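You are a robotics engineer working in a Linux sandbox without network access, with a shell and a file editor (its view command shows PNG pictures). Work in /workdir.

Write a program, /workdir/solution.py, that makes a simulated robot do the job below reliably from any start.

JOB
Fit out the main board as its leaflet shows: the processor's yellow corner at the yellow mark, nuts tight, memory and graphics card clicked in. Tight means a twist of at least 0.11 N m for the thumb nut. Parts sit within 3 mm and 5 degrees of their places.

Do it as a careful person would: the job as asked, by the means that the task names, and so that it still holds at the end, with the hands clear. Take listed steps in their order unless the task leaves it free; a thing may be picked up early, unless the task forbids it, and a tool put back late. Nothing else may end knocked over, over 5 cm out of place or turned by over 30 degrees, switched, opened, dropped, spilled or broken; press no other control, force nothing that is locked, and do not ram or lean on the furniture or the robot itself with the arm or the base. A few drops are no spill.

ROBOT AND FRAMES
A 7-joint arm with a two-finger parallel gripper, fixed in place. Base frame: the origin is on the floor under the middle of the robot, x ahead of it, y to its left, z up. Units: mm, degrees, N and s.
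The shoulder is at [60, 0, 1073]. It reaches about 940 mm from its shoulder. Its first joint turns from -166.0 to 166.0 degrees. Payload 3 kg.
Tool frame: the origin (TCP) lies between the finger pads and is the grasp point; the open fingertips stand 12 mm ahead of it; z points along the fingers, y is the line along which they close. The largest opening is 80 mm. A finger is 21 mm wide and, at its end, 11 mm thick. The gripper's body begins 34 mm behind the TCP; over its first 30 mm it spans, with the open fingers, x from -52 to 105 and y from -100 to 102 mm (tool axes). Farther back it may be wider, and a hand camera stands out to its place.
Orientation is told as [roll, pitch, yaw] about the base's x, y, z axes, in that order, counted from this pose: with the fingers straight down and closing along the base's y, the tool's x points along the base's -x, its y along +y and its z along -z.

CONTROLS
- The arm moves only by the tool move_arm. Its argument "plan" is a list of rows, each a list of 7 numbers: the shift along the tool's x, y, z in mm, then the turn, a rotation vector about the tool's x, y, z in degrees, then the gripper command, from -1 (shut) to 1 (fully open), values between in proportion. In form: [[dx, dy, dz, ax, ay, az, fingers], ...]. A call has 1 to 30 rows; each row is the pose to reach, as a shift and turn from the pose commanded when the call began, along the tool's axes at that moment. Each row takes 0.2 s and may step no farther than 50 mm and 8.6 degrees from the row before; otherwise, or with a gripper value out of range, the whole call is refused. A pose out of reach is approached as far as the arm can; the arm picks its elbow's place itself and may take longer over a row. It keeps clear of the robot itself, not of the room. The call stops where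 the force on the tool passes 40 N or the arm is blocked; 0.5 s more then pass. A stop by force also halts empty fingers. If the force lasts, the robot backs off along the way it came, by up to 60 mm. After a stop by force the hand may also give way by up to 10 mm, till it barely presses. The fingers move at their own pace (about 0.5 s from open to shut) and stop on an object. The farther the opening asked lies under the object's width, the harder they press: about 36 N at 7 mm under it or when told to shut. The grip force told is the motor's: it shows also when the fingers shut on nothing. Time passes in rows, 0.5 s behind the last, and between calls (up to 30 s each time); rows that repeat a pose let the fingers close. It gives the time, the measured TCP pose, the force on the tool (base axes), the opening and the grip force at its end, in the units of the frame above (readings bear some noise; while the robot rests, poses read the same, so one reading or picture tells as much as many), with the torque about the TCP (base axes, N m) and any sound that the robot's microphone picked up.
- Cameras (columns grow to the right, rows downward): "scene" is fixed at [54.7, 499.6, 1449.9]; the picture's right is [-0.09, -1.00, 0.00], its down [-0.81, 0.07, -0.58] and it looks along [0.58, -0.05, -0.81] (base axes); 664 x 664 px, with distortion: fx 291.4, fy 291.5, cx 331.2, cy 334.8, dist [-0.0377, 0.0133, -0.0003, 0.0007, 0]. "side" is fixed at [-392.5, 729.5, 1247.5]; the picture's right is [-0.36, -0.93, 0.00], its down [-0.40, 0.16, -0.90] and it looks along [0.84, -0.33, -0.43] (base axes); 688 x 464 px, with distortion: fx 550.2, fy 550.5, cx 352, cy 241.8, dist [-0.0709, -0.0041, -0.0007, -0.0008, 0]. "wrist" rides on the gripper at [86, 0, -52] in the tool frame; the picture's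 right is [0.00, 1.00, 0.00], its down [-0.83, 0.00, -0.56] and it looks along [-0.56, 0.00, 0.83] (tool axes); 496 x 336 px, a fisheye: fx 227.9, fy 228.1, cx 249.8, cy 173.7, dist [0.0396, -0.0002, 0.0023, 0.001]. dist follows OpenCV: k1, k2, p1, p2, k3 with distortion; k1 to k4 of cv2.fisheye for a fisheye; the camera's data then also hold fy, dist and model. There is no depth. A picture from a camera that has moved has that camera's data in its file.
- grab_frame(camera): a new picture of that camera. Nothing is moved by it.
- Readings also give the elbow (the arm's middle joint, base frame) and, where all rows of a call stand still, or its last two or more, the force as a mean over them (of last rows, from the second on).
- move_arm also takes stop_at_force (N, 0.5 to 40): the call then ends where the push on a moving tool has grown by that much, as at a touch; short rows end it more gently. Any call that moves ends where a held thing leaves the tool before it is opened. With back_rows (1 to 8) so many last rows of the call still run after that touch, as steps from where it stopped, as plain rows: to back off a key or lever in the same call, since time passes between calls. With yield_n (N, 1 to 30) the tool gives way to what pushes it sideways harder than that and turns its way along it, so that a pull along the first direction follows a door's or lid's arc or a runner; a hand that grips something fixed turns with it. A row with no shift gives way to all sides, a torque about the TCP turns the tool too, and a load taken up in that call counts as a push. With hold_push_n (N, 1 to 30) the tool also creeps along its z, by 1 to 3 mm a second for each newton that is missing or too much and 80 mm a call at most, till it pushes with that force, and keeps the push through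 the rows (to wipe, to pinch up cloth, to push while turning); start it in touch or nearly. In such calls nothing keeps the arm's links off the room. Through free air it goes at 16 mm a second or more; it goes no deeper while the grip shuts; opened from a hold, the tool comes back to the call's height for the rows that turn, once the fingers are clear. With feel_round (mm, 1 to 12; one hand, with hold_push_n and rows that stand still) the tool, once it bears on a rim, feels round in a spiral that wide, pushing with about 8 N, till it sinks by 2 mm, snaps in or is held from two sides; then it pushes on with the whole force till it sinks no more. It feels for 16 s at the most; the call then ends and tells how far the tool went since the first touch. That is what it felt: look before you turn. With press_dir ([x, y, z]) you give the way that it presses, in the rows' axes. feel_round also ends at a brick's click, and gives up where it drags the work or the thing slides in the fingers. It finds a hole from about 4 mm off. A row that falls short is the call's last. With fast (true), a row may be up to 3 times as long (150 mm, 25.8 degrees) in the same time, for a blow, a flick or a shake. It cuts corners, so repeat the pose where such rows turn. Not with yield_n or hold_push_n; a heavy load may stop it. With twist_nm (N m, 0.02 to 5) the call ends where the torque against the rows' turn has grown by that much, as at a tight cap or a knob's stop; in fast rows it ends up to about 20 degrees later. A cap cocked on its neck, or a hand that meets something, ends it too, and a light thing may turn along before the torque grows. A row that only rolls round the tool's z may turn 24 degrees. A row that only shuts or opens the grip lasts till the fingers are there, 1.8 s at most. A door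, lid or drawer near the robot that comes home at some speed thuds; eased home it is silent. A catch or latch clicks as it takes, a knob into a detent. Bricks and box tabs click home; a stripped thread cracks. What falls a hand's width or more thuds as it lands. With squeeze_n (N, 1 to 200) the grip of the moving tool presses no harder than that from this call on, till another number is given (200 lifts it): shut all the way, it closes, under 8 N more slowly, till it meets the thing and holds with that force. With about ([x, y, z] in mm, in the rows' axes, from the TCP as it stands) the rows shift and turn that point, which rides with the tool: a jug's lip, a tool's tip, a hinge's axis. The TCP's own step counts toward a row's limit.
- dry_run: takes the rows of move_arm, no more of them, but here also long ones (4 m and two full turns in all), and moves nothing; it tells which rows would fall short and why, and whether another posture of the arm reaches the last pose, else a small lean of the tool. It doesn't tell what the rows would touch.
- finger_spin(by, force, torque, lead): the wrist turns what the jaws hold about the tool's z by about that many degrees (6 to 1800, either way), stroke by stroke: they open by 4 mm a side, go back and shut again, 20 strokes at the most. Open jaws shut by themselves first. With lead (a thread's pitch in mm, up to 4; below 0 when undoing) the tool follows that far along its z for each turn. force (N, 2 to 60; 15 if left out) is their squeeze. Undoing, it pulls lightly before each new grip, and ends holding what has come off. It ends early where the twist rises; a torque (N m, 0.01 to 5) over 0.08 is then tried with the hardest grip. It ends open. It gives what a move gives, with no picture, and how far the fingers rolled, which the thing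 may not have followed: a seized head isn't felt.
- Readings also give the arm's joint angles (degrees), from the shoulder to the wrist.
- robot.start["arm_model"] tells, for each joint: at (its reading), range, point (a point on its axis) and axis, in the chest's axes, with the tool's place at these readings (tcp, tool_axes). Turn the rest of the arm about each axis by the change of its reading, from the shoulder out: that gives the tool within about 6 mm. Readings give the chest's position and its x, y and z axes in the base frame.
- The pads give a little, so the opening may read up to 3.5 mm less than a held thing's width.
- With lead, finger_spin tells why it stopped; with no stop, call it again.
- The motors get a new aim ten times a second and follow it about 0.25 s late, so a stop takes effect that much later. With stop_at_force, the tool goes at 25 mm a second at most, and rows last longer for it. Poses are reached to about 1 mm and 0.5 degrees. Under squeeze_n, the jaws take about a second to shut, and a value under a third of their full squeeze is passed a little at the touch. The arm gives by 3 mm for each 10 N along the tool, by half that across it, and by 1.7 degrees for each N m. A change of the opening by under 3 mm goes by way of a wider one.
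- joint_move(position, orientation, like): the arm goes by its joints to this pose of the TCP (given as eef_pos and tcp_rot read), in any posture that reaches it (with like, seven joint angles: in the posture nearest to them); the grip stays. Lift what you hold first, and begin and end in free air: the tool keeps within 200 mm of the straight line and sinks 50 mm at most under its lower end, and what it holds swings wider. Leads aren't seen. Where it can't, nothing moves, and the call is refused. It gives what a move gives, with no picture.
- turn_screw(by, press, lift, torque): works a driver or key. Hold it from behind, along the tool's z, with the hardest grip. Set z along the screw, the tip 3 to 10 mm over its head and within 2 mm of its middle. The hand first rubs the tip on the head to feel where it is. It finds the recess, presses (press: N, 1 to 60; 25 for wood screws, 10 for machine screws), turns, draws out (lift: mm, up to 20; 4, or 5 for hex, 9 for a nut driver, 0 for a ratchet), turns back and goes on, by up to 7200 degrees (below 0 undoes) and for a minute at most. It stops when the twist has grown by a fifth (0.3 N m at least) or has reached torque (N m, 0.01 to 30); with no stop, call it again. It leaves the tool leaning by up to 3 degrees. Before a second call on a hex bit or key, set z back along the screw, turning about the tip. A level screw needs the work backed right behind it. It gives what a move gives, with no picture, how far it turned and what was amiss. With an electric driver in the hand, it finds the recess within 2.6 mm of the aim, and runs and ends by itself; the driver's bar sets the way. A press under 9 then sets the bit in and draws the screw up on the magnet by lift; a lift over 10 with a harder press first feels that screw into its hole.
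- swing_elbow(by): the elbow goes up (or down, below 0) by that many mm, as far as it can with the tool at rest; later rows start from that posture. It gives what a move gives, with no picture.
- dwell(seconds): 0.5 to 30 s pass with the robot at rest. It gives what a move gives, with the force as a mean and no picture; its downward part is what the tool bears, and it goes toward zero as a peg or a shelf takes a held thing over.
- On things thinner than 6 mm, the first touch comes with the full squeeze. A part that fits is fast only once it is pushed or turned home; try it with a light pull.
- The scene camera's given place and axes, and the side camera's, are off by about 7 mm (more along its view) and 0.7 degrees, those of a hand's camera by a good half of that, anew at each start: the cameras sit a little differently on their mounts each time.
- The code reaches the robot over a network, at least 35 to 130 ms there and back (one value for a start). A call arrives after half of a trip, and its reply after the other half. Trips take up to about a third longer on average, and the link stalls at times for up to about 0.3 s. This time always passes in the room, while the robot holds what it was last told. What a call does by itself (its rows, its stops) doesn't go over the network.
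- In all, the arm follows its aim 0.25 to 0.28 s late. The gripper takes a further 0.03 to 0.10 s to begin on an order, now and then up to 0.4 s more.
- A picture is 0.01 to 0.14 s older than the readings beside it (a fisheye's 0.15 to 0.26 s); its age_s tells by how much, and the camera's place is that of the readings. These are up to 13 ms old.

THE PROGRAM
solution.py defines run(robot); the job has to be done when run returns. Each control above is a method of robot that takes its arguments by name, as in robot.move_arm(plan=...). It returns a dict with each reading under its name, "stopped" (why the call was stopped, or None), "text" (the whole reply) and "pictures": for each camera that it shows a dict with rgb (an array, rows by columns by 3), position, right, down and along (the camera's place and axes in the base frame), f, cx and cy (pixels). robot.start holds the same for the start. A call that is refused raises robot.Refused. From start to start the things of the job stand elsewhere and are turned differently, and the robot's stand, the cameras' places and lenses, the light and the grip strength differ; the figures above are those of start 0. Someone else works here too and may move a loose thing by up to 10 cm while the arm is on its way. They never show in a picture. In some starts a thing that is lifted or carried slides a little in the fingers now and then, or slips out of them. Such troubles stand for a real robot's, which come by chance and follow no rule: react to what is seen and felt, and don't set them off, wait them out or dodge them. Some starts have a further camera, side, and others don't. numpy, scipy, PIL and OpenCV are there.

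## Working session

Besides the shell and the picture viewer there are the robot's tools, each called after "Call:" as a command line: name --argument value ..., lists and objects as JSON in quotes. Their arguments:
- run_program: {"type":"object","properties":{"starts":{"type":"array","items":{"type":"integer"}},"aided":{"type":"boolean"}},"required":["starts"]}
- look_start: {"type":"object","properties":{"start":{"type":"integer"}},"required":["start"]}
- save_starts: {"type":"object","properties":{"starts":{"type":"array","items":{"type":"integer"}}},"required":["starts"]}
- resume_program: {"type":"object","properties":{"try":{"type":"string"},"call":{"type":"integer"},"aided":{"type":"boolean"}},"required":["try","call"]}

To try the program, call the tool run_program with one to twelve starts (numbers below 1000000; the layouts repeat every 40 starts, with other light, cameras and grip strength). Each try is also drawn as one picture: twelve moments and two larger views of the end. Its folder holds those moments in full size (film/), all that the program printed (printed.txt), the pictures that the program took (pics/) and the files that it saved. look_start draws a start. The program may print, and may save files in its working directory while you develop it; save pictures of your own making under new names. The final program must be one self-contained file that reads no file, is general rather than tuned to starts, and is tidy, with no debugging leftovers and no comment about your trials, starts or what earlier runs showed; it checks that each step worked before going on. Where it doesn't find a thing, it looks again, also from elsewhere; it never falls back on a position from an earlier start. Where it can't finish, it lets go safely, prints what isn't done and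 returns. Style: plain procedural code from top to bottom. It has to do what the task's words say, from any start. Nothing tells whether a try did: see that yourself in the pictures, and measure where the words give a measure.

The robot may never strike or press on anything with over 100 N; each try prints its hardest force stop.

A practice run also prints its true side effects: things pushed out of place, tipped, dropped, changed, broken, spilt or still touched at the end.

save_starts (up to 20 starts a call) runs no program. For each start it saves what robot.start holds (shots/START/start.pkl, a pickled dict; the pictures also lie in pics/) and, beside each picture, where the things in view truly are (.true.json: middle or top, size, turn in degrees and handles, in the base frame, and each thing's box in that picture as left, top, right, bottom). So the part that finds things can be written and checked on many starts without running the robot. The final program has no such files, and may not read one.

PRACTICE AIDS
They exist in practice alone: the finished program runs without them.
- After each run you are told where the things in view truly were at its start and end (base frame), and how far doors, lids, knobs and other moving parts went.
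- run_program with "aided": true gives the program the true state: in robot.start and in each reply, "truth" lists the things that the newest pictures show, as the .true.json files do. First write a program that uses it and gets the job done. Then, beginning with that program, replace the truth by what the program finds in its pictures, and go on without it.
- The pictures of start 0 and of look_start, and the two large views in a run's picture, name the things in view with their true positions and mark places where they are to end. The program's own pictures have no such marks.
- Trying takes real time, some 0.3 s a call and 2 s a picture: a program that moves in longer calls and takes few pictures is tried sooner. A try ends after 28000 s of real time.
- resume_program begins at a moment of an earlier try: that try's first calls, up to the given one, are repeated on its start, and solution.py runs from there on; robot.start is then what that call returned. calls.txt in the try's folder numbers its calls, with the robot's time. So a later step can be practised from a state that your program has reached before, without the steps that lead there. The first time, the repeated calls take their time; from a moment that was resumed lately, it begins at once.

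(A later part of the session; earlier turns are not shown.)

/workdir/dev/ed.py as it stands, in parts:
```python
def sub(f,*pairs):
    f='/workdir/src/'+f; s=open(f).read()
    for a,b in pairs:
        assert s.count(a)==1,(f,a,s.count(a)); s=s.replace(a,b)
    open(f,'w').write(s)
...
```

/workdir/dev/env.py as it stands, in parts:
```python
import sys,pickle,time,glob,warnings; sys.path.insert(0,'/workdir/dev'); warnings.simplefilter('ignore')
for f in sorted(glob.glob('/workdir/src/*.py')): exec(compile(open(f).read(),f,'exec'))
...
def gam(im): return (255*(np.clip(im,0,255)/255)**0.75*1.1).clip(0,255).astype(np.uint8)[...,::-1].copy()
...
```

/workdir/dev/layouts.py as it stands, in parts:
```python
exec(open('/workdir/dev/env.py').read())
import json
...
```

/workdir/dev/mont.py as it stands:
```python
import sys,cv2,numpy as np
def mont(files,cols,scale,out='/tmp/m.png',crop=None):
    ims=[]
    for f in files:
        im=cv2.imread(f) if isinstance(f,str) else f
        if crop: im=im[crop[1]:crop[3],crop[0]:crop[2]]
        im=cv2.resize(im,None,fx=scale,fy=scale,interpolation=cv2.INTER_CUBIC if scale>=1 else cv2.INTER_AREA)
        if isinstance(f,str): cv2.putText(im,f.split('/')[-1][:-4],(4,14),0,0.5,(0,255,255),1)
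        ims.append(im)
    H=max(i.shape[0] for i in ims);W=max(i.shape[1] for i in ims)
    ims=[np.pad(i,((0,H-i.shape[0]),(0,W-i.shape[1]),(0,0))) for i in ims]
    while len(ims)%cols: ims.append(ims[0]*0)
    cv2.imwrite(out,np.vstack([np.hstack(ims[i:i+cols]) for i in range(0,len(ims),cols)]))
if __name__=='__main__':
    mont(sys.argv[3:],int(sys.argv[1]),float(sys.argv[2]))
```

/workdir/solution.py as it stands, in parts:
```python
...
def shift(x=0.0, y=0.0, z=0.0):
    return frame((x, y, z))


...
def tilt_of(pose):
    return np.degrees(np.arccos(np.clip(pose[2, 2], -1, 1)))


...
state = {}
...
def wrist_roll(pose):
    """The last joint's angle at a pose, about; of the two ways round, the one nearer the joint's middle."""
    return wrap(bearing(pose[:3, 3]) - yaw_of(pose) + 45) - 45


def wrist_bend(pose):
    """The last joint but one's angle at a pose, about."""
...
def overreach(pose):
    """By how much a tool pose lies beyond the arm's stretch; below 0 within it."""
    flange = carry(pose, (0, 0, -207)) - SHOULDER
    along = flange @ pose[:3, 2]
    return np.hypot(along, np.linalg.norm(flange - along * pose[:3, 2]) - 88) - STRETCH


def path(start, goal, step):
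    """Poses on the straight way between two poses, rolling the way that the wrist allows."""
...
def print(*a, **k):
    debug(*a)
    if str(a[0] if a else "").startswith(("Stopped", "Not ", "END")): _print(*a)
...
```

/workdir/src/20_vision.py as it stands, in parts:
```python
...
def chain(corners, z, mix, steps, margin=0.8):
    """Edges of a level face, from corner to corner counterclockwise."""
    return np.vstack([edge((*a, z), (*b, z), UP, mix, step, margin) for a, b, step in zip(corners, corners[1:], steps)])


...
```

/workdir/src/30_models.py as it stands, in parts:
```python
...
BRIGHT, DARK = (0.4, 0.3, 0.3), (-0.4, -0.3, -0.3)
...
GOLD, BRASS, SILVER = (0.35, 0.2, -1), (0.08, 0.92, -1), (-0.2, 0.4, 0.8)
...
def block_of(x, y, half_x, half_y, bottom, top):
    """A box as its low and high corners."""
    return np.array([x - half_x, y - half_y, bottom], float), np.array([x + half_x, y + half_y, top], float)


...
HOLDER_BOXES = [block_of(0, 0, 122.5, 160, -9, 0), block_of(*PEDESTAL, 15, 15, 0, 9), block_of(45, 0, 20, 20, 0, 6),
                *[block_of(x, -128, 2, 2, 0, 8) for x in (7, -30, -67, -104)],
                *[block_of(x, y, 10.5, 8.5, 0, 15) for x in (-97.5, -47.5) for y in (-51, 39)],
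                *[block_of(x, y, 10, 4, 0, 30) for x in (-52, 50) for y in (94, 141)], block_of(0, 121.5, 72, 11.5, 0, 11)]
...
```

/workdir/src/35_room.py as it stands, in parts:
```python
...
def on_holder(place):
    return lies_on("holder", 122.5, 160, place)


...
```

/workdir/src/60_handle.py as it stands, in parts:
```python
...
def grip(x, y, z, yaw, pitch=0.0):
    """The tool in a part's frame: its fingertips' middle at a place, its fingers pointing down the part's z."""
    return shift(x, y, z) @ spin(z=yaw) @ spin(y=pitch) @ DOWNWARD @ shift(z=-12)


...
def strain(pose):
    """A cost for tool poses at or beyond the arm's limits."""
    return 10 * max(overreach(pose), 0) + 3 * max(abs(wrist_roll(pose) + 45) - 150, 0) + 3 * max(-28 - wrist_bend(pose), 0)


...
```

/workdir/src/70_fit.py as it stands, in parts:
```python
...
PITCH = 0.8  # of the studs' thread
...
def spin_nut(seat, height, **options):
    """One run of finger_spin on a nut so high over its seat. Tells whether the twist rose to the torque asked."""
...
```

```bash
cd /workdir; awk 'length>120 && !/debug\(|brief\(/{print FILENAME":"FNR": "$0}' src/*.py
```

```text
src/20_vision.py:307:     inner, outer = (cv2.GaussianBlur(mask, (0, 0), k * size / step, borderType=cv2.BORDER_CONSTANT) for k in (0.33, 0.8))
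src/30_models.py:62:                 *[block_of(x, y, 10, 4, 0, 30) for x in (-52, 50) for y in (94, 141)], block_of(0, 121.5, 72, 11.5, 0, 11)]
src/30_models.py:100:         return np.vstack([cap, chain([(3.47, -42), (3.47, 61.1), (-3.47, 61.1), (-3.47, -42)], 20.5, SILVER, (4, 1, 4))])
src/30_models.py:114:         rows += [chain([(x + 1.1, right), (x + 1.1, top), (x - 1.1, top), (x - 1.1, left)], 50.05, BRIGHT, (2, 2, 2), 0.4),
src/30_models.py:124:         rows += [placed(shift(84.55) @ spin(y=90), rectangle(z, z + 16, -12.55, -6.3, 0, DARK, 4)) for z in (-32.5, -7.9)]
src/30_models.py:129:     return [(frame(turn=angle * np.array(axis)), height, yaw_step) for axis in ((1, 0, 0), (-1, 0, 0), (0, 1, 0), (0, -1, 0))]
src/30_models.py:151:         "falls": [(spin(x=tilt), height, 20) for tilt, height in ((30, 14), (65, 12), (90, 16), (115, 11))], "homes": []},
src/30_models.py:162:         "boxes": [block_of(0, 0, 85, 18.5, -45, 50), block_of(84, 0, 1, 18.5, 50, 57), block_of(0, -14, 45, 1, -56, -45)],
src/35_room.py:39:     things += [(state[name], boxes) for name, boxes in (("board", BOARD_BOXES), ("holder", HOLDER_BOXES)) if name in state]
src/50_find.py:184:         places += [part["pose"][:3, 3] for part in state["loose"] if part["kind"] == "thumb nut" and part["share"] > CLEAR]
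src/60_handle.py:16:     return 10 * max(overreach(pose), 0) + 3 * max(abs(wrist_roll(pose) + 45) - 150, 0) + 3 * max(-28 - wrist_bend(pose), 0)
src/60_handle.py:56:     """For a leaning plate that is thin along x: one pad so deep past its top, the other's tip on its face; and the width."""
src/60_handle.py:58:     return [(shift(side * thickness / 2, 0, top) @ spin(y=-side * slant) @ grip(-side * width / 2, 0, -depth, yaw), width)
src/60_handle.py:84:     "processor": [(cost, grip(0, 0, z, yaw), 40) for cost, z in ((0, -3.5), (25, -2), (45, -1)) for yaw in (0, 90, 180, 270)],
src/60_handle.py:372:     """Stands the held memory stick on the holder, where it keeps upright between the loosened pads, and grips it anew."""
src/65_drag.py:70:     poses = [part["pose"] if tilt_of(part["pose"]) < 10 else shift(*part["pose"][:3, 3]) @ shift(z=-10) for part in parts]
src/67_card.py:6:     """The tool on the end of the card's bracket, close by the cover: from the top at slant 0, from the stripes at 90."""
src/67_card.py:12:     """The poses of a card that lies on its fan as it is tipped over its cover's edge and then its contacts; and the tool's."""
src/67_card.py:50:     """Takes a card that lies flat behind the holder a step on: it is pulled square to the holder's edge, or leaned on it."""
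src/67_card.py:74:     seen, share = best_fit(card_outline, swings, [snap()], (4, 0.5, 4, 0.5, 4, 0.5), reaches=(9, 7, 5, 3, 2), axes=state["tool"])
src/70_fit.py:107:         seated = spin_nut(seat, height, by=float(np.clip(360 * (height + 0.8) / PITCH, 300, 1200)), force=20, torque=0.08)
src/70_fit.py:159:     if any(part["kind"] == kind and tilt_of(part["pose"]) > 10 and on_holder(part["pose"][:3, 3]) for part in state["loose"]):
```

```bash
cd /workdir; cp -r src /tmp/src_before_wrap; cat > /tmp/e.py <<'E'
import sys; sys.path.insert(0,'/workdir/dev')
from ed import sub
sub('20_vision.py',
('''borderType=cv2.BORDER_CONSTANT) for k in (0.33, 0.8))''','''borderType=cv2.BORDER_CONSTANT)
                    for k in (0.33, 0.8))'''))
sub('30_models.py',
('''for y in (94, 141)], block_of(0, 121.5''','''for y in (94, 141)],
                block_of(0, 121.5'''),
('''        return np.vstack([cap, chain([(3.47, -42), (3.47, 61.1), (-3.47, 61.1), (-3.47, -42)], 20.5, SILVER, (4, 1, 4))])''',
'''        top = chain([(3.47, -42), (3.47, 61.1), (-3.47, 61.1), (-3.47, -42)], 20.5, SILVER, (4, 1, 4))
        return np.vstack([cap, top])'''),
('''        rows += [chain([(x + 1.1, right), (x + 1.1, top), (x - 1.1, top), (x - 1.1, left)], 50.05, BRIGHT, (2, 2, 2), 0.4),''',
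'''        stem = [(x + 1.1, right), (x + 1.1, top), (x - 1.1, top), (x - 1.1, left)]
        rows += [chain(stem, 50.05, BRIGHT, (2, 2, 2), 0.4),'''),
('''-6.3, 0, DARK, 4)) for z in (-32.5, -7.9)]''','''-6.3, 0, DARK, 4))
                 for z in (-32.5, -7.9)]'''),
('''height, yaw_step) for axis in''','''height, yaw_step)
            for axis in'''),
('''(115, 11))], "homes": []},''','''(115, 11))],
        "homes": []},'''),
('''50, 57), block_of(0, -14, 45, 1, -56, -45)],''','''50, 57),
                  block_of(0, -14, 45, 1, -56, -45)],'''))
sub('35_room.py',
('''("holder", HOLDER_BOXES)) if name in state]''','''("holder", HOLDER_BOXES))
               if name in state]'''))
sub('50_find.py',
('''for part in state["loose"] if part["kind"] == "thumb nut" and''','''for part in state["loose"]
                   if part["kind"] == "thumb nut" and'''))
sub('60_handle.py',
('''    return 10 * max(overreach(pose), 0) + 3 * max(abs(wrist_roll(pose) + 45) - 150, 0) + 3 * max(-28 - wrist_bend(pose), 0)''',
'''    beyond = overreach(pose), abs(wrist_roll(pose) + 45) - 150, -28 - wrist_bend(pose)
    return np.maximum(beyond, 0) @ (10, 3, 3)'''),
('''    """For a leaning plate that is thin along x: one pad so deep past its top, the other's tip on its face; and the width."""''',
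'''    """Grips and widths for a leaning plate, thin along x: one pad so deep past its top, the other's tip on its face."""'''),
('''@ grip(-side * width / 2, 0, -depth, yaw), width)
            for side''','''@ grip(-side * width / 2, 0, -depth, yaw),
             width) for side'''),
('''(45, -1)) for yaw in (0, 90, 180, 270)],''','''(45, -1))
                  for yaw in (0, 90, 180, 270)],'''),
('''    """Stands the held memory stick on the holder, where it keeps upright between the loosened pads, and grips it anew."""''',
'''    """Stands the held memory stick on the holder, upright between the loosened pads, and grips it anew."""'''))
sub('65_drag.py',
('''@ shift(z=-10) for part in parts]''','''@ shift(z=-10)
             for part in parts]'''))
sub('67_card.py',
('''    """The tool on the end of the card's bracket, close by the cover: from the top at slant 0, from the stripes at 90."""''',
'''    """The tool on the end of the card's bracket: from the top at slant 0, from the stripes' side at 90."""'''),
('''    """The poses of a card that lies on its fan as it is tipped over its cover's edge and then its contacts; and the tool's."""''',
'''    """The card's and the tool's poses as a card is tipped up from its fan, over its cover's edge, then its contacts."""'''),
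('''    """Takes a card that lies flat behind the holder a step on: it is pulled square to the holder's edge, or leaned on it."""''',
'''    """Takes a card that lies flat behind the holder a step on: it is pulled square to the holder, or leaned on it."""'''),
('''(4, 0.5, 4, 0.5, 4, 0.5), reaches=(9, 7, 5, 3, 2), axes=state["tool"])''','''(4, 0.5, 4, 0.5, 4, 0.5),
                           reaches=(9, 7, 5, 3, 2), axes=state["tool"])'''))
sub('70_fit.py',
('''        seated = spin_nut(seat, height, by=float(np.clip(360 * (height + 0.8) / PITCH, 300, 1200)), force=20, torque=0.08)''',
'''        angle = float(np.clip(360 * (height + 0.8) / PITCH, 300, 1200))
        seated = spin_nut(seat, height, by=angle, force=20, torque=0.08)'''),
('''    if any(part["kind"] == kind and tilt_of(part["pose"]) > 10 and on_holder(part["pose"][:3, 3]) for part in state["loose"]):''',
'''    cards = [part["pose"] for part in state["loose"] if part["kind"] == kind]
    if any(tilt_of(card) > 10 and on_holder(card[:3, 3]) for card in cards):'''))
E
python3 /tmp/e.py; python3 dev/strip.py; awk 'length>120' solution.py; python3 -c "
import solution as s, numpy as np
print(s.strain(s.shift(900,500,800)@s.DOWNWARD), s.strain(s.shift(400,400,800)@s.DOWNWARD))"; grep -n "open(\|pickle\|debug\|brief\|print(" solution.py; head -12 solution.py
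```

```text
unused top: []
lines 1873 longest 120 over 120: 0
1879.930270519568 0.0
1866:        print(f"Stopped: {trouble}. Not fitted: {left}.")
1873:        print(f"Not tidied up: {trouble}.")
import cv2
import numpy as np
from scipy.spatial.transform import Rotation

UP = np.array([0.0, 0.0, 1.0])
DOWNWARD = np.diag([-1.0, 1.0, -1.0, 1.0])  # the tool with tcp_rot = [0, 0, 0]


# ---------------------------------------------------------------- frames (4 x 4 matrices, mm and degrees)

def frame(at=(0, 0, 0), turn=(0, 0, 0)):
    """A frame from a place and a rotation vector."""
```

Call:
run_program --starts '[200,201,202,203,204,205,206,207,208,209,210,211]'

```text
start 200: the program ran to its end; ended at 1528 s after 423 calls; force stops 0; side effects: none; picture: runs/032_start200/film.png
truly, at the start (base frame, mm): main board middle [537.0, 375.0, 765.0], turned 55.0 degrees; processor middle [334.0, 490.0, 760.0], turned -45.0 degrees; water block middle [438.0, 598.0, 766.0], turned 124.0 degrees; thumb nut middle [249.0, 601.0, 762.0], turned -124.0 degrees; thumb nut middle [129.0, 627.0, 753.0], turned -144.0 degrees; thumb nut middle [226.0, 521.0, 753.0], turned -116.0 degrees; thumb nut middle [247.0, 476.0, 753.0], turned -78.0 degrees; memory stick middle [304.0, 684.0, 769.0], turned -45.0 degrees; memory stick middle [339.0, 648.0, 769.0], turned -45.0 degrees; graphics card middle [459.0, 701.0, 805.0], turned -45.0 degrees; parts holder middle [377.0, 617.0, 759.0], turned -45.0 degrees; keycap middle [662.0, 163.0, 746.0], turned -50.0 degrees; keycap middle [701.0, 202.0, 746.0], turned -39.0 degrees
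truly, at the end (base frame, mm): main board middle [536.0, 375.0, 765.0], turned 55.0 degrees; processor middle [556.0, 361.0, 773.0], turned 55.0 degrees; water block middle [555.0, 361.0, 787.0], turned -125.0 degrees; thumb nut middle [546.0, 415.0, 794.0], turned -137.0 degrees; thumb nut middle [501.0, 351.0, 794.0], turned 77.0 degrees; thumb nut middle [610.0, 371.0, 794.0], turned -172.0 degrees; thumb nut middle [565.0, 307.0, 794.0], turned -129.0 degrees; memory stick middle [595.0, 418.0, 790.0], turned 55.0 degrees; memory stick middle [516.0, 305.0, 790.0], turned 55.0 degrees; graphics card middle [476.0, 430.0, 826.0], turned 55.0 degrees; parts holder middle [376.0, 619.0, 759.0], turned -45.0 degrees; keycap middle [662.0, 163.0, 746.0], turned -50.0 degrees; keycap middle [701.0, 202.0, 746.0], turned -39.0 degrees

start 201: the program ran to its end; ended at 767 s after 236 calls; force stops 0; side effects: none; picture: runs/032_start201/film.png
truly, at the start (base frame, mm): main board middle [525.0, 299.0, 765.0], turned -58.0 degrees; processor middle [306.0, 414.0, 760.0], turned -46.0 degrees; water block middle [383.0, 448.0, 762.0], turned 44.0 degrees; thumb nut middle [55.0, 562.0, 753.0], turned 110.0 degrees; thumb nut middle [92.0, 538.0, 753.0], turned -68.0 degrees; thumb nut middle [238.0, 374.0, 753.0], turned -33.0 degrees; thumb nut middle [212.0, 401.0, 753.0], turned 25.0 degrees; memory stick middle [281.0, 607.0, 769.0], turned -46.0 degrees; memory stick middle [315.0, 572.0, 769.0], turned -46.0 degrees; graphics card middle [362.0, 563.0, 789.0], turned 47.0 degrees; keycap middle [591.0, 92.0, 746.0], turned -50.0 degrees; keycap middle [630.0, 131.0, 746.0], turned -39.0 degrees; keycap middle [628.0, 55.0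, 746.0], turned -42.0 degrees; keycap middle [667.0, 94.0, 746.0], turned -45.0 degrees; keycap middle [669.0, 170.0, 746.0], turned -50.0 degrees
truly, at the end (base frame, mm): main board middle [525.0, 299.0, 765.0], turned -58.0 degrees; processor middle [505.0, 286.0, 773.0], turned -58.0 degrees; water block middle [506.0, 286.0, 787.0], turned -58.0 degrees; thumb nut middle [55.0, 562.0, 753.0], turned 110.0 degrees; thumb nut middle [92.0, 538.0, 753.0], turned -68.0 degrees; thumb nut middle [238.0, 374.0, 753.0], turned -33.0 degrees; thumb nut middle [212.0, 401.0, 753.0], turned 25.0 degrees; memory stick middle [281.0, 607.0, 769.0], turned -46.0 degrees; memory stick middle [316.0, 571.0, 769.0], turned -46.0 degrees; graphics card middle [386.0, 540.0, 785.0], turned 56.0 degrees; keycap middle [591.0, 92.0, 746.0], turned -50.0 degrees; keycap middle [630.0, 131.0, 746.0], turned -39.0 degrees; keycap middle [628.0, 55.0, 746.0], turned -42.0 degrees; keycap middle [667.0, 94.0, 746.0], turned -45.0 degrees; keycap middle [669.0, 170.0, 746.0], turned -50.0 degrees
Stopped: the graphics card cannot be raised where it lies. Not fitted: thumb nut, thumb nut, thumb nut, thumb nut, memory stick, memory stick, graphics card.

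start 202: the program ran to its end; ended at 1765 s after 519 calls; force stops 0; side effects: none; picture: runs/032_start202/film.png
truly, at the start (base frame, mm): main board middle [664.0, 430.0, 765.0], turned 144.0 degrees; processor middle [449.0, 531.0, 760.0], turned -46.0 degrees; water block middle [525.0, 624.0, 767.0], turned -46.0 degrees; thumb nut middle [379.0, 639.0, 762.0], turned 49.0 degrees; thumb nut middle [264.0, 662.0, 753.0], turned 49.0 degrees; thumb nut middle [428.0, 615.0, 762.0], turned -71.0 degrees; thumb nut middle [362.0, 509.0, 753.0], turned -120.0 degrees; memory stick middle [423.0, 725.0, 769.0], turned -46.0 degrees; memory stick middle [457.0, 688.0, 769.0], turned -46.0 degrees; graphics card middle [579.0, 739.0, 805.0], turned -46.0 degrees
truly, at the end (base frame, mm): main board middle [642.0, 412.0, 765.0], turned 149.0 degrees; processor middle [654.0, 433.0, 773.0], turned 149.0 degrees; water block middle [654.0, 433.0, 787.0], turned -31.0 degrees; thumb nut middle [641.0, 486.0, 794.0], turned 45.0 degrees; thumb nut middle [600.0, 419.0, 794.0], turned -71.0 degrees; thumb nut middle [707.0, 446.0, 794.0], turned -133.0 degrees; thumb nut middle [667.0, 379.0, 794.0], turned -119.0 degrees; memory stick middle [595.0, 468.0, 790.0], turned 149.0 degrees; memory stick middle [713.0, 397.0, 790.0], turned 149.0 degrees; graphics card middle [591.0, 349.0, 826.0], turned 149.0 degrees

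start 203: the program ran to its end; ended at 1740 s after 497 calls; force stops 0; side effects: none; picture: runs/032_start203/film.png
truly, at the start (base frame, mm): main board middle [525.0, 453.0, 765.0], turned 113.0 degrees; processor middle [228.0, 525.0, 760.0], turned -45.0 degrees; water block middle [322.0, 605.0, 766.0], turned -87.0 degrees; thumb nut middle [164.0, 779.0, 753.0], turned -48.0 degrees; thumb nut middle [76.0, 667.0, 753.0], turned -36.0 degrees; thumb nut middle [150.0, 549.0, 762.0], turned -167.0 degrees; thumb nut middle [186.0, 556.0, 762.0], turned -45.0 degrees; memory stick middle [198.0, 719.0, 769.0], turned -45.0 degrees; memory stick middle [233.0, 684.0, 769.0], turned -45.0 degrees; graphics card middle [353.0, 737.0, 805.0], turned -45.0 degrees
truly, at the end (base frame, mm): main board middle [522.0, 452.0, 765.0], turned 113.0 degrees; processor middle [543.0, 462.0, 773.0], turned 113.0 degrees; water block middle [544.0, 461.0, 787.0], turned -67.0 degrees; thumb nut middle [523.0, 411.0, 794.0], turned -162.0 degrees; thumb nut middle [493.0, 482.0, 794.0], turned -120.0 degrees; thumb nut middle [564.0, 513.0, 794.0], turned 122.0 degrees; thumb nut middle [595.0, 441.0, 794.0], turned -114.0 degrees; memory stick middle [571.0, 398.0, 790.0], turned 113.0 degrees; memory stick middle [516.0, 525.0, 790.0], turned 113.0 degrees; graphics card middle [444.0, 430.0, 826.0], turned 113.0 degrees

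start 204: the program ran to its end; ended at 1333 s after 372 calls; force stops 0; side effects: none; picture: runs/032_start204/film.png
truly, at the start (base frame, mm): main board middle [629.0, 423.0, 765.0], turned 6.0 degrees; processor middle [341.0, 491.0, 760.0], turned -48.0 degrees; water block middle [453.0, 588.0, 766.0], turned 143.0 degrees; thumb nut middle [172.0, 535.0, 753.0], turned 28.0 degrees; thumb nut middle [220.0, 616.0, 762.0], turned -131.0 degrees; thumb nut middle [329.0, 571.0, 762.0], turned 178.0 degrees; thumb nut middle [264.0, 464.0, 753.0], turned -165.0 degrees; memory stick middle [321.0, 685.0, 769.0], turned -48.0 degrees; memory stick middle [354.0, 648.0, 769.0], turned -48.0 degrees; graphics card middle [477.0, 695.0, 805.0], turned -48.0 degrees; parts holder middle [390.0, 615.0, 759.0], turned -48.0 degrees
truly, at the end (base frame, mm): main board middle [627.0, 422.0, 765.0], turned 6.0 degrees; processor middle [630.0, 398.0, 773.0], turned 6.0 degrees; water block middle [630.0, 399.0, 787.0], turned -174.0 degrees; thumb nut middle [665.0, 441.0, 794.0], turned -57.0 degrees; thumb nut middle [672.0, 364.0, 794.0], turned -163.0 degrees; thumb nut middle [587.0, 433.0, 794.0], turned 163.0 degrees; thumb nut middle [595.0, 356.0, 794.0], turned 120.0 degrees; memory stick middle [699.0, 405.0, 790.0], turned 6.0 degrees; memory stick middle [561.0, 391.0, 790.0], turned 6.0 degrees; graphics card middle [630.0, 503.0, 826.0], turned 6.0 degrees; parts holder middle [389.0, 617.0, 759.0], turned -49.0 degrees

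start 205: the program ran to its end; ended at 1602 s after 422 calls; force stops 0; side effects: none; picture: runs/032_start205/film.png
truly, at the start (base frame, mm): main board middle [580.0, 494.0, 765.0], turned 53.0 degrees; processor middle [293.0, 569.0, 760.0], turned -45.0 degrees; water block middle [405.0, 617.0, 762.0], turned 150.0 degrees; thumb nut middle [148.0, 677.0, 762.0], turned 105.0 degrees; thumb nut middle [183.0, 774.0, 753.0], turned -31.0 degrees; thumb nut middle [292.0, 641.0, 762.0], turned -23.0 degrees; thumb nut middle [218.0, 594.0, 762.0], turned 140.0 degrees; memory stick middle [262.0, 763.0, 769.0], turned -45.0 degrees; memory stick middle [297.0, 728.0, 769.0], turned -45.0 degrees; graphics card middle [418.0, 780.0, 805.0], turned -45.0 degrees
truly, at the end (base frame, mm): main board middle [568.0, 479.0, 765.0], turned 52.0 degrees; processor middle [587.0, 464.0, 773.0], turned 52.0 degrees; water block middle [587.0, 465.0, 787.0], turned 52.0 degrees; thumb nut middle [641.0, 471.0, 794.0], turned -76.0 degrees; thumb nut middle [532.0, 458.0, 794.0], turned -172.0 degrees; thumb nut middle [593.0, 409.0, 794.0], turned -79.0 degrees; thumb nut middle [580.0, 519.0, 794.0], turned 110.0 degrees; memory stick middle [630.0, 519.0, 790.0], turned 52.0 degrees; memory stick middle [544.0, 410.0, 790.0], turned 52.0 degrees; graphics card middle [511.0, 538.0, 826.0], turned 52.0 degrees

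start 206: the program ran to its end; ended at 1519 s after 366 calls; force stops 0; side effects: none; picture: runs/032_start206/film.png
truly, at the start (base frame, mm): main board middle [627.0, 443.0, 765.0], turned 43.0 degrees; processor middle [280.0, 549.0, 760.0], turned -49.0 degrees; water block middle [433.0, 573.0, 758.0], turned 141.0 degrees; thumb nut middle [185.0, 624.0, 762.0], turned 128.0 degrees; thumb nut middle [195.0, 527.0, 753.0], turned -157.0 degrees; thumb nut middle [260.0, 629.0, 762.0], turned -141.0 degrees; thumb nut middle [304.0, 649.0, 762.0], turned 160.0 degrees; memory stick middle [265.0, 744.0, 769.0], turned -49.0 degrees; memory stick middle [297.0, 706.0, 769.0], turned -49.0 degrees; graphics card middle [421.0, 750.0, 805.0], turned -49.0 degrees; parts holder middle [332.0, 673.0, 759.0], turned -49.0 degrees; arcade stick case middle [73.0, 865.0, 786.0], turned -45.0 degrees
truly, at the end (base frame, mm): main board middle [613.0, 430.0, 765.0], turned 42.0 degrees; processor middle [628.0, 413.0, 773.0], turned 42.0 degrees; water block middle [629.0, 412.0, 787.0], turned 42.0 degrees; thumb nut middle [684.0, 409.0, 794.0], turned 23.0 degrees; thumb nut middle [625.0, 357.0, 794.0], turned 147.0 degrees; thumb nut middle [573.0, 416.0, 794.0], turned 116.0 degrees; thumb nut middle [632.0, 468.0, 794.0], turned 74.0 degrees; memory stick middle [680.0, 458.0, 790.0], turned 42.0 degrees; memory stick middle [577.0, 367.0, 790.0], turned 42.0 degrees; graphics card middle [567.0, 498.0, 826.0], turned 42.0 degrees; parts holder middle [332.0, 675.0, 759.0], turned -50.0 degrees; arcade stick case middle [73.0, 865.0, 786.0], turned -45.0 degrees

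start 207: the program ran to its end; ended at 1461 s after 396 calls; force stops 0; side effects: none; picture: runs/032_start207/film.png
truly, at the start (base frame, mm): main board middle [666.0, 351.0, 765.0], turned -72.0 degrees; processor middle [417.0, 462.0, 760.0], turned -41.0 degrees; water block middle [525.0, 535.0, 762.0], turned 136.0 degrees; thumb nut middle [215.0, 570.0, 753.0], turned -94.0 degrees; thumb nut middle [242.0, 646.0, 753.0], turned -27.0 degrees; thumb nut middle [328.0, 540.0, 762.0], turned -176.0 degrees; thumb nut middle [379.0, 531.0, 762.0], turned -119.0 degrees; memory stick middle [374.0, 653.0, 769.0], turned -41.0 degrees; memory stick middle [411.0, 620.0, 769.0], turned -41.0 degrees; graphics card middle [528.0, 681.0, 805.0], turned -41.0 degrees
truly, at the end (base frame, mm): main board middle [663.0, 350.0, 765.0], turned -72.0 degrees; processor middle [641.0, 343.0, 773.0], turned -72.0 degrees; water block middle [641.0, 342.0, 787.0], turned 108.0 degrees; thumb nut middle [616.0, 294.0, 794.0], turned 141.0 degrees; thumb nut middle [666.0, 392.0, 794.0], turned -151.0 degrees; thumb nut middle [690.0, 318.0, 794.0], turned -9.0 degrees; thumb nut middle [591.0, 368.0, 794.0], turned 116.0 degrees; memory stick middle [662.0, 277.0, 790.0], turned -72.0 degrees; memory stick middle [619.0, 409.0, 790.0], turned -72.0 degrees; graphics card middle [743.0, 365.0, 826.0], turned -72.0 degrees

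start 208: the program ran to its end; ended at 1616 s after 446 calls; force stops 0; side effects: none; picture: runs/032_start208/film.png
truly, at the start (base frame, mm): main board middle [734.0, -28.0, 765.0], turned 91.0 degrees; processor middle [613.0, 189.0, 760.0], turned -92.0 degrees; water block middle [733.0, 200.0, 767.0], turned -92.0 degrees; thumb nut middle [708.0, 412.0, 753.0], turned -90.0 degrees; thumb nut middle [590.0, 293.0, 762.0], turned 167.0 degrees; thumb nut middle [610.0, 251.0, 762.0], turned 134.0 degrees; thumb nut middle [663.0, 261.0, 762.0], turned -54.0 degrees; memory stick middle [734.0, 343.0, 769.0], turned -92.0 degrees; memory stick middle [732.0, 293.0, 769.0], turned -92.0 degrees; graphics card middle [852.0, 242.0, 805.0], turned -92.0 degrees; parts holder middle [735.0, 245.0, 759.0], turned -92.0 degrees; keycap middle [633.0, -253.0, 746.0], turned -95.0 degrees; keycap middle [688.0, -253.0, 746.0], turned -84.0 degrees
truly, at the end (base frame, mm): main board middle [731.0, -26.0, 765.0], turned 91.0 degrees; processor middle [755.0, -25.0, 773.0], turned 91.0 degrees; water block middle [755.0, -25.0, 787.0], turned -89.0 degrees; thumb nut middle [717.0, -65.0, 794.0], turned 177.0 degrees; thumb nut middle [793.0, 15.0, 794.0], turned 163.0 degrees; thumb nut middle [715.0, 13.0, 794.0], turned 17.0 degrees; thumb nut middle [795.0, -63.0, 794.0], turned -160.0 degrees; memory stick middle [753.0, 44.0, 790.0], turned 91.0 degrees; memory stick middle [756.0, -94.0, 790.0], turned 91.0 degrees; graphics card middle [650.0, -17.0, 826.0], turned 91.0 degrees; parts holder middle [735.0, 247.0, 759.0], turned -93.0 degrees; keycap middle [633.0, -253.0, 746.0], turned -95.0 degrees; keycap middle [688.0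, -253.0, 746.0], turned -84.0 degrees

start 209: the program ran to its end; ended at 1296 s after 316 calls; force stops 0; side effects: none; picture: runs/032_start209/film.png
truly, at the start (base frame, mm): main board middle [511.0, 386.0, 765.0], turned -67.0 degrees; processor middle [220.0, 485.0, 760.0], turned -46.0 degrees; water block middle [338.0, 563.0, 764.0], turned -57.0 degrees; thumb nut middle [88.0, 566.0, 762.0], turned -154.0 degrees; thumb nut middle [46.0, 589.0, 753.0], turned -176.0 degrees; thumb nut middle [139.0, 553.0, 762.0], turned 115.0 degrees; thumb nut middle [178.0, 517.0, 762.0], turned -46.0 degrees; memory stick middle [193.0, 679.0, 769.0], turned -46.0 degrees; memory stick middle [227.0, 643.0, 769.0], turned -46.0 degrees; graphics card middle [348.0, 694.0, 805.0], turned -46.0 degrees; keycap middle [556.0, 127.0, 746.0], turned -50.0 degrees; keycap middle [595.0, 166.0, 746.0], turned -39.0 degrees; keycap middle [593.0, 91.0, 746.0], turned -42.0 degrees; keycap middle [634.0, 205.0, 746.0], turned -50.0 degrees; keycap middle [631.0, 129.0, 746.0], turned -45.0 degrees; keycap middle [670.0, 168.0, 746.0], turned -42.0 degrees
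truly, at the end (base frame, mm): main board middle [508.0, 385.0, 765.0], turned -67.0 degrees; processor middle [486.0, 376.0, 773.0], turned -67.0 degrees; water block middle [487.0, 376.0, 787.0], turned -67.0 degrees; thumb nut middle [507.0, 427.0, 794.0], turned 140.0 degrees; thumb nut middle [465.0, 325.0, 794.0], turned 57.0 degrees; thumb nut middle [537.0, 355.0, 794.0], turned -35.0 degrees; thumb nut middle [435.0, 397.0, 794.0], turned -35.0 degrees; memory stick middle [513.0, 312.0, 790.0], turned -67.0 degrees; memory stick middle [460.0, 439.0, 790.0], turned -67.0 degrees; graphics card middle [587.0, 406.0, 826.0], turned -67.0 degrees; keycap middle [556.0, 127.0, 746.0], turned -50.0 degrees; keycap middle [595.0, 166.0, 746.0], turned -39.0 degrees; keycap middle [593.0, 91.0, 746.0], turned -42.0 degrees; keycap middle [634.0, 205.0, 746.0], turned -50.0 degrees; keycap middle [631.0, 129.0, 746.0], turned -45.0 degrees; keycap middle [670.0, 168.0, 746.0], turned -42.0 degrees

start 210: the program ran to its end; ended at 1555 s after 424 calls; force stops 0; side effects: none; picture: runs/032_start210/film.png
truly, at the start (base frame, mm): main board middle [706.0, 397.0, 765.0], turned -35.0 degrees; processor middle [422.0, 449.0, 760.0], turned -44.0 degrees; water block middle [521.0, 528.0, 766.0], turned 147.0 degrees; thumb nut middle [236.0, 571.0, 753.0], turned 126.0 degrees; thumb nut middle [248.0, 525.0, 753.0], turned -43.0 degrees; thumb nut middle [354.0, 547.0, 762.0], turned -143.0 degrees; thumb nut middle [366.0, 484.0, 762.0], turned -54.0 degrees; memory stick middle [389.0, 642.0, 769.0], turned -44.0 degrees; memory stick middle [425.0, 607.0, 769.0], turned -44.0 degrees; graphics card middle [544.0, 661.0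, 805.0], turned -44.0 degrees; arcade stick case middle [179.0, 759.0, 786.0], turned -45.0 degrees
truly, at the end (base frame, mm): main board middle [666.0, 360.0, 765.0], turned -47.0 degrees; processor middle [648.0, 344.0, 773.0], turned -47.0 degrees; water block middle [648.0, 344.0, 787.0], turned 133.0 degrees; thumb nut middle [647.0, 288.0, 794.0], turned 32.0 degrees; thumb nut middle [593.0, 345.0, 794.0], turned -118.0 degrees; thumb nut middle [650.0, 399.0, 794.0], turned -167.0 degrees; thumb nut middle [703.0, 342.0, 794.0], turned 147.0 degrees; memory stick middle [696.0, 293.0, 790.0], turned -46.0 degrees; memory stick middle [601.0, 394.0, 790.0], turned -46.0 degrees; graphics card middle [731.0, 408.0, 826.0], turned -47.0 degrees; arcade stick case middle [179.0, 759.0, 786.0], turned -45.0 degrees

start 211: the program ran to its end; ended at 1819 s after 566 calls; force stops 0; side effects: none; picture: runs/032_start211/film.png
truly, at the start (base frame, mm): main board middle [687.0, -174.0, 765.0], turned -95.0 degrees; processor middle [533.0, 60.0, 760.0], turned -90.0 degrees; water block middle [637.0, 22.0, 762.0], turned 81.0 degrees; thumb nut middle [566.0, 271.0, 753.0], turned 117.0 degrees; thumb nut middle [502.0, 280.0, 753.0], turned -8.0 degrees; thumb nut middle [547.0, 137.0, 762.0], turned 177.0 degrees; thumb nut middle [478.0, 106.0, 753.0], turned 52.0 degrees; memory stick middle [648.0, 219.0, 769.0], turned -90.0 degrees; memory stick middle [648.0, 169.0, 769.0], turned -90.0 degrees; graphics card middle [770.0, 122.0, 805.0], turned -90.0 degrees; keycap middle [533.0, -403.0, 746.0], turned -95.0 degrees; keycap middle [588.0, -403.0, 746.0], turned -84.0 degrees; keycap middle [533.0, -455.0,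 746.0], turned -87.0 degrees; keycap middle [643.0, -403.0, 746.0], turned -95.0 degrees; keycap middle [588.0, -455.0, 746.0], turned -90.0 degrees; keycap middle [643.0, -455.0, 746.0], turned -87.0 degrees
truly, at the end (base frame, mm): main board middle [685.0, -172.0, 765.0], turned -95.0 degrees; processor middle [661.0, -170.0, 773.0], turned -95.0 degrees; water block middle [660.0, -170.0, 787.0], turned 85.0 degrees; thumb nut middle [619.0, -205.0, 794.0], turned 20.0 degrees; thumb nut middle [703.0, -135.0, 794.0], turned 67.0 degrees; thumb nut middle [626.0, -128.0, 794.0], turned 108.0 degrees; thumb nut middle [696.0, -212.0, 794.0], turned 3.0 degrees; memory stick middle [655.0, -239.0, 790.0], turned -95.0 degrees; memory stick middle [667.0, -101.0, 790.0], turned -95.0 degrees; graphics card middle [764.0, -190.0, 826.0], turned -95.0 degrees; keycap middle [533.0, -403.0, 746.0], turned -95.0 degrees; keycap middle [588.0, -403.0, 746.0], turned -84.0 degrees; keycap middle [533.0, -455.0, 746.0], turned -87.0 degrees; keycap middle [643.0, -403.0, 746.0], turned -95.0 degrees; keycap middle [588.0, -455.0, 746.0], turned -90.0 degrees; keycap middle [643.0, -455.0, 746.0], turned -87.0 degrees
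```

```bash
cd /workdir; cp solution.py dev/final_032.py
ls runs/032_start201 runs/032_start201/pics | head -30; ls runs/032_start201/pics | grep -c png; tail -100 runs/032_start201/calls.txt | cut -c1-200 | head -100
```

```text
runs/032_start201:
calls.txt
film
film.png
pics
printed.txt
solution.py

runs/032_start201/pics:
000_scene.json
000_scene.png
000_side.json
000_side.png
000_wrist.json
000_wrist.png
001_scene.json
001_scene.png
003_wrist.json
003_wrist.png
006_wrist.json
006_wrist.png
008_wrist.json
008_wrist.png
011_wrist.json
011_wrist.png
013_wrist.json
013_wrist.png
014_scene.json
014_scene.png
016_wrist.json
92
137 376.9 s grab_frame
138 377.9 s move_arm
139 381.5 s move_arm
140 381.6 s grab_frame
141 404.8 s move_arm
142 404.8 s grab_frame
143 414.1 s move_arm
144 414.2 s grab_frame
145 418.5 s move_arm
146 418.6 s grab_frame
147 422.8 s move_arm
148 422.8 s grab_frame
149 430.7 s move_arm
150 430.7 s grab_frame
151 433.0 s move_arm
152 433.8 s move_arm
153 437.4 s move_arm
154 437.4 s grab_frame
155 438.5 s move_arm
156 442.1 s move_arm
157 442.1 s grab_frame
158 474.5 s move_arm
159 474.5 s grab_frame
160 487.0 s move_arm
161 487.1 s grab_frame
162 491.9 s move_arm
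163 491.9 s grab_frame
164 496.1 s move_arm
165 496.2 s grab_frame
166 504.7 s move_arm
167 504.7 s grab_frame
168 507.1 s move_arm
169 507.9 s move_arm
170 511.5 s move_arm
171 511.6 s grab_frame
172 512.6 s move_arm
173 516.2 s move_arm
174 516.2 s grab_frame
175 543.4 s move_arm
176 543.5 s grab_frame
177 555.0 s move_arm
178 555.0 s grab_frame
179 559.9 s move_arm
180 560.0 s grab_frame
181 564.2 s move_arm
182 564.3 s grab_frame
183 572.4 s move_arm
184 572.5 s grab_frame
185 574.8 s move_arm
186 575.6 s move_arm
187 579.2 s move_arm
188 579.2 s grab_frame
189 580.3 s move_arm
190 583.8 s move_arm
191 583.9 s grab_frame
192 607.2 s move_arm
193 607.2 s grab_frame
194 617.2 s move_arm
195 617.2 s grab_frame
196 621.7 s move_arm
197 621.8 s grab_frame
198 626.0 s move_arm
199 626.0 s grab_frame
200 634.1 s move_arm
201 634.2 s grab_frame
202 636.6 s move_arm
203 637.4 s move_arm
204 641.0 s move_arm
205 641.0 s grab_frame
206 642.0 s move_arm
207 645.6 s move_arm
208 645.7 s grab_frame
209 676.4 s move_arm
210 676.5 s grab_frame
211 685.6 s move_arm
212 685.7 s grab_frame
213 689.9 s move_arm
214 689.9 s grab_frame
215 694.2 s move_arm
216 694.2 s grab_frame
217 701.9 s move_arm
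218 701.9 s grab_frame
219 704.4 s move_arm
220 705.1 s move_arm
221 708.7 s move_arm
222 708.8 s grab_frame
223 709.8 s move_arm
224 713.4 s move_arm
225 713.4 s grab_frame
226 735.9 s move_arm
227 736.0 s grab_frame
228 744.9 s move_arm
229 744.9 s grab_frame
230 749.6 s move_arm
231 749.7 s grab_frame
232 753.9 s move_arm
233 754.0 s grab_frame
234 761.5 s move_arm
235 761.6 s grab_frame
236 767.2 s move_arm
```

View /workdir/runs/032_start201/film.png

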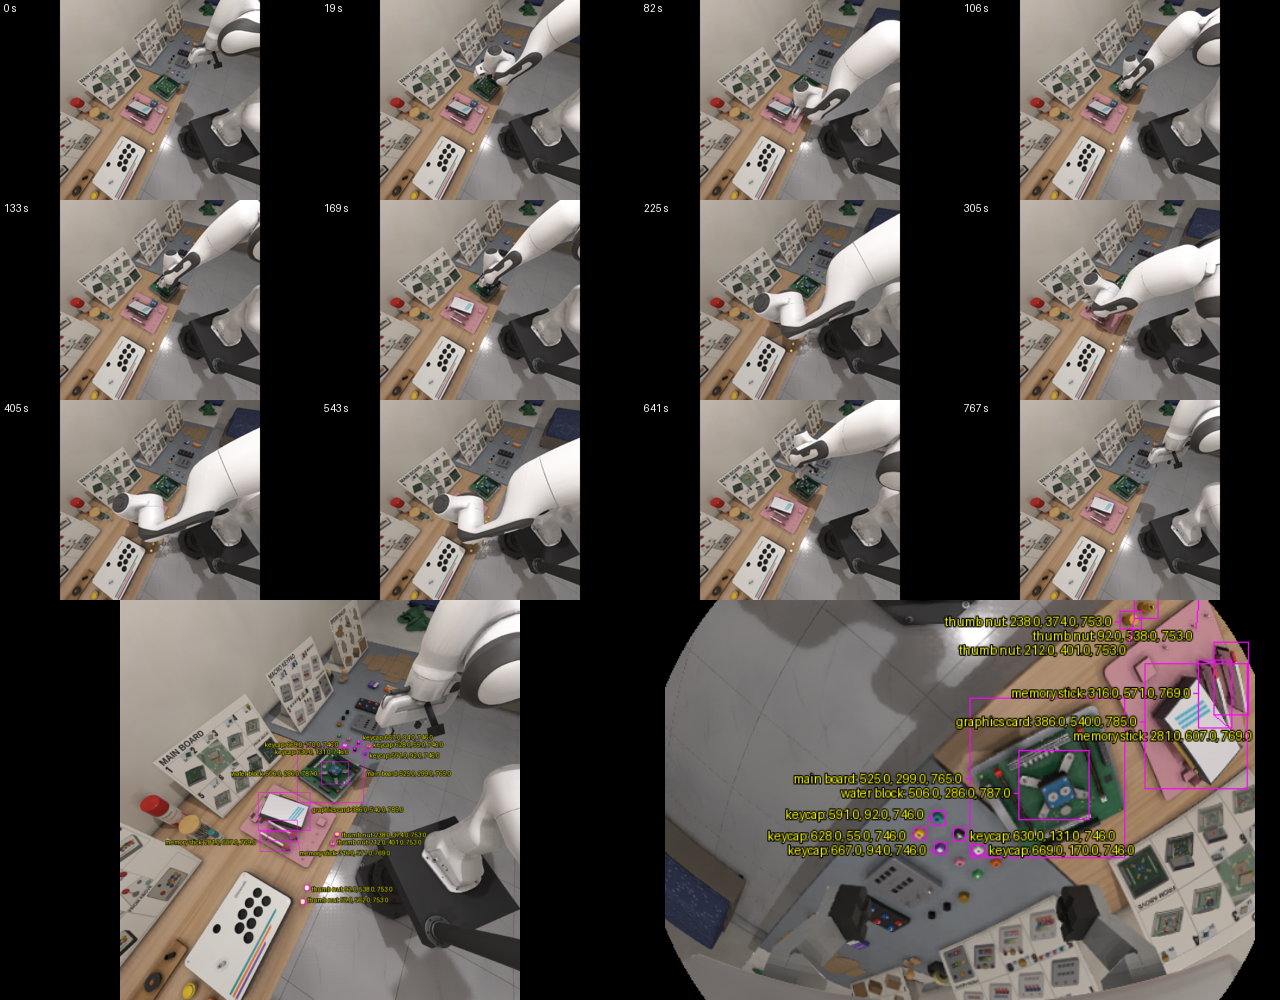

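```bash
cd /workdir; sed -n 1,140p runs/032_start201/calls.txt | awk '{printf "%s:%s%s ", $1,$2,substr($4,1,1)}'; cat > /tmp/a.py <<'E'
exec(open('/workdir/dev/env.py').read())
import json,os
fs=sorted(glob.glob('/workdir/runs/032_start201/pics/*_wrist.png'))
print([os.path.basename(f)[:3] for f in fs])
ims=[]
for f in fs[6:42]:
    im=cv2.resize(gam(cv2.imread(f)[...,::-1].astype(np.float32)),None,fx=.55,fy=.55,interpolation=cv2.INTER_AREA); cv2.putText(im,os.path.basename(f)[:3],(3,14),0,.5,(0,255,255),1); ims.append(im)
cv2.imwrite('/tmp/m.png',np.vstack([np.hstack(ims[i:i+6]) for i in range(0,36,6)]))
E
python3 /tmp/a.py
```

```text
1:0.1g 2:3.5m 3:3.6g 4:8.0m 5:8.0g 6:11.6m 7:11.7g 8:15.5m 9:15.5g 10:19.1m 11:19.2g 12:19.5g 13:23.9m 14:24.0g 15:56.7m 16:56.8g 17:74.6m 18:74.7g 19:75.9m 20:79.3m 21:79.4g 22:81.6m 23:84.3m 24:86.3m 25:87.9m 26:89.9m 27:93.3m 28:93.4g 29:96.0m 30:98.0m 31:100.0m 32:101.9m 33:103.9m 34:104.0g 35:106.0m 36:107.9m 37:109.9m 38:111.9m 39:113.8m 40:113.9g 41:115.9m 42:117.9m 43:119.9m 44:121.8m 45:123.8m 46:123.9g 47:125.9m 48:127.9m 49:127.9g 50:129.8m 51:131.0m 52:132.6m 53:132.6g 54:136.2m 55:136.2g 56:137.6m 57:139.9m 58:140.0g 59:142.1m 60:144.1m 61:146.6m 62:148.6m 63:150.6m 64:152.6m 65:153.7m 66:155.7m 67:159.7m 68:159.8g 69:162.4m 70:162.5g 71:166.1m 72:167.2m 73:168.8m 74:168.9g 75:172.7m 76:172.8g 77:177.2m 78:177.2g 79:181.5m 80:181.5g 81:189.4m 82:189.5g 83:191.8m 84:192.5m 85:196.1m 86:196.2g 87:197.4m 88:201.0m 89:201.0g 90:225.2m 91:225.3g 92:234.3m 93:234.3g 94:238.7m 95:238.8g 96:243.0m 97:243.1g 98:250.8m 99:250.9g 100:253.1m 101:253.9m 102:257.5m 103:257.5g 104:258.6m 105:262.1m 106:262.2g 107:287.4m 108:287.5g 109:296.3m 110:296.3g 111:300.9m 112:301.0g 113:305.2m 114:305.2g 115:312.8m 116:312.9g 117:315.1m 118:315.8m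 119:319.4m 120:319.5g 121:320.5m 122:324.1m 123:324.1g 124:345.2m 125:345.3g 126:353.8m 127:353.8g 128:358.2m 129:358.3g 130:362.5m 131:362.5g 132:369.9m 133:369.9g 134:372.5m 135:373.3m 136:376.9m 137:376.9g 138:377.9m 139:381.5m 140:381.6g ['000', '003', '006', '008', '011', '013', '016', '019', '022', '025', '035', '042', '050', '057', '061', '066', '068', '072', '084', '086', '091', '093', '095', '098', '100', '105', '108', '111', '113', '116', '118', '120', '125', '128', '131', '133', '135', '138', '140', '144', '148', '151', '153', '155', '157', '160', '164', '167', '170', '172', '174', '176', '179', '183', '186', '189', '191', '193', '195', '198', '202', '205', '208', '210', '212', '214', '217', '221', '224', '227', '229', '231', '233', '235', '240', '243', '246', '248', '250', '252', '254', '258', '262', '264', '266', '268', '271', '273']
```

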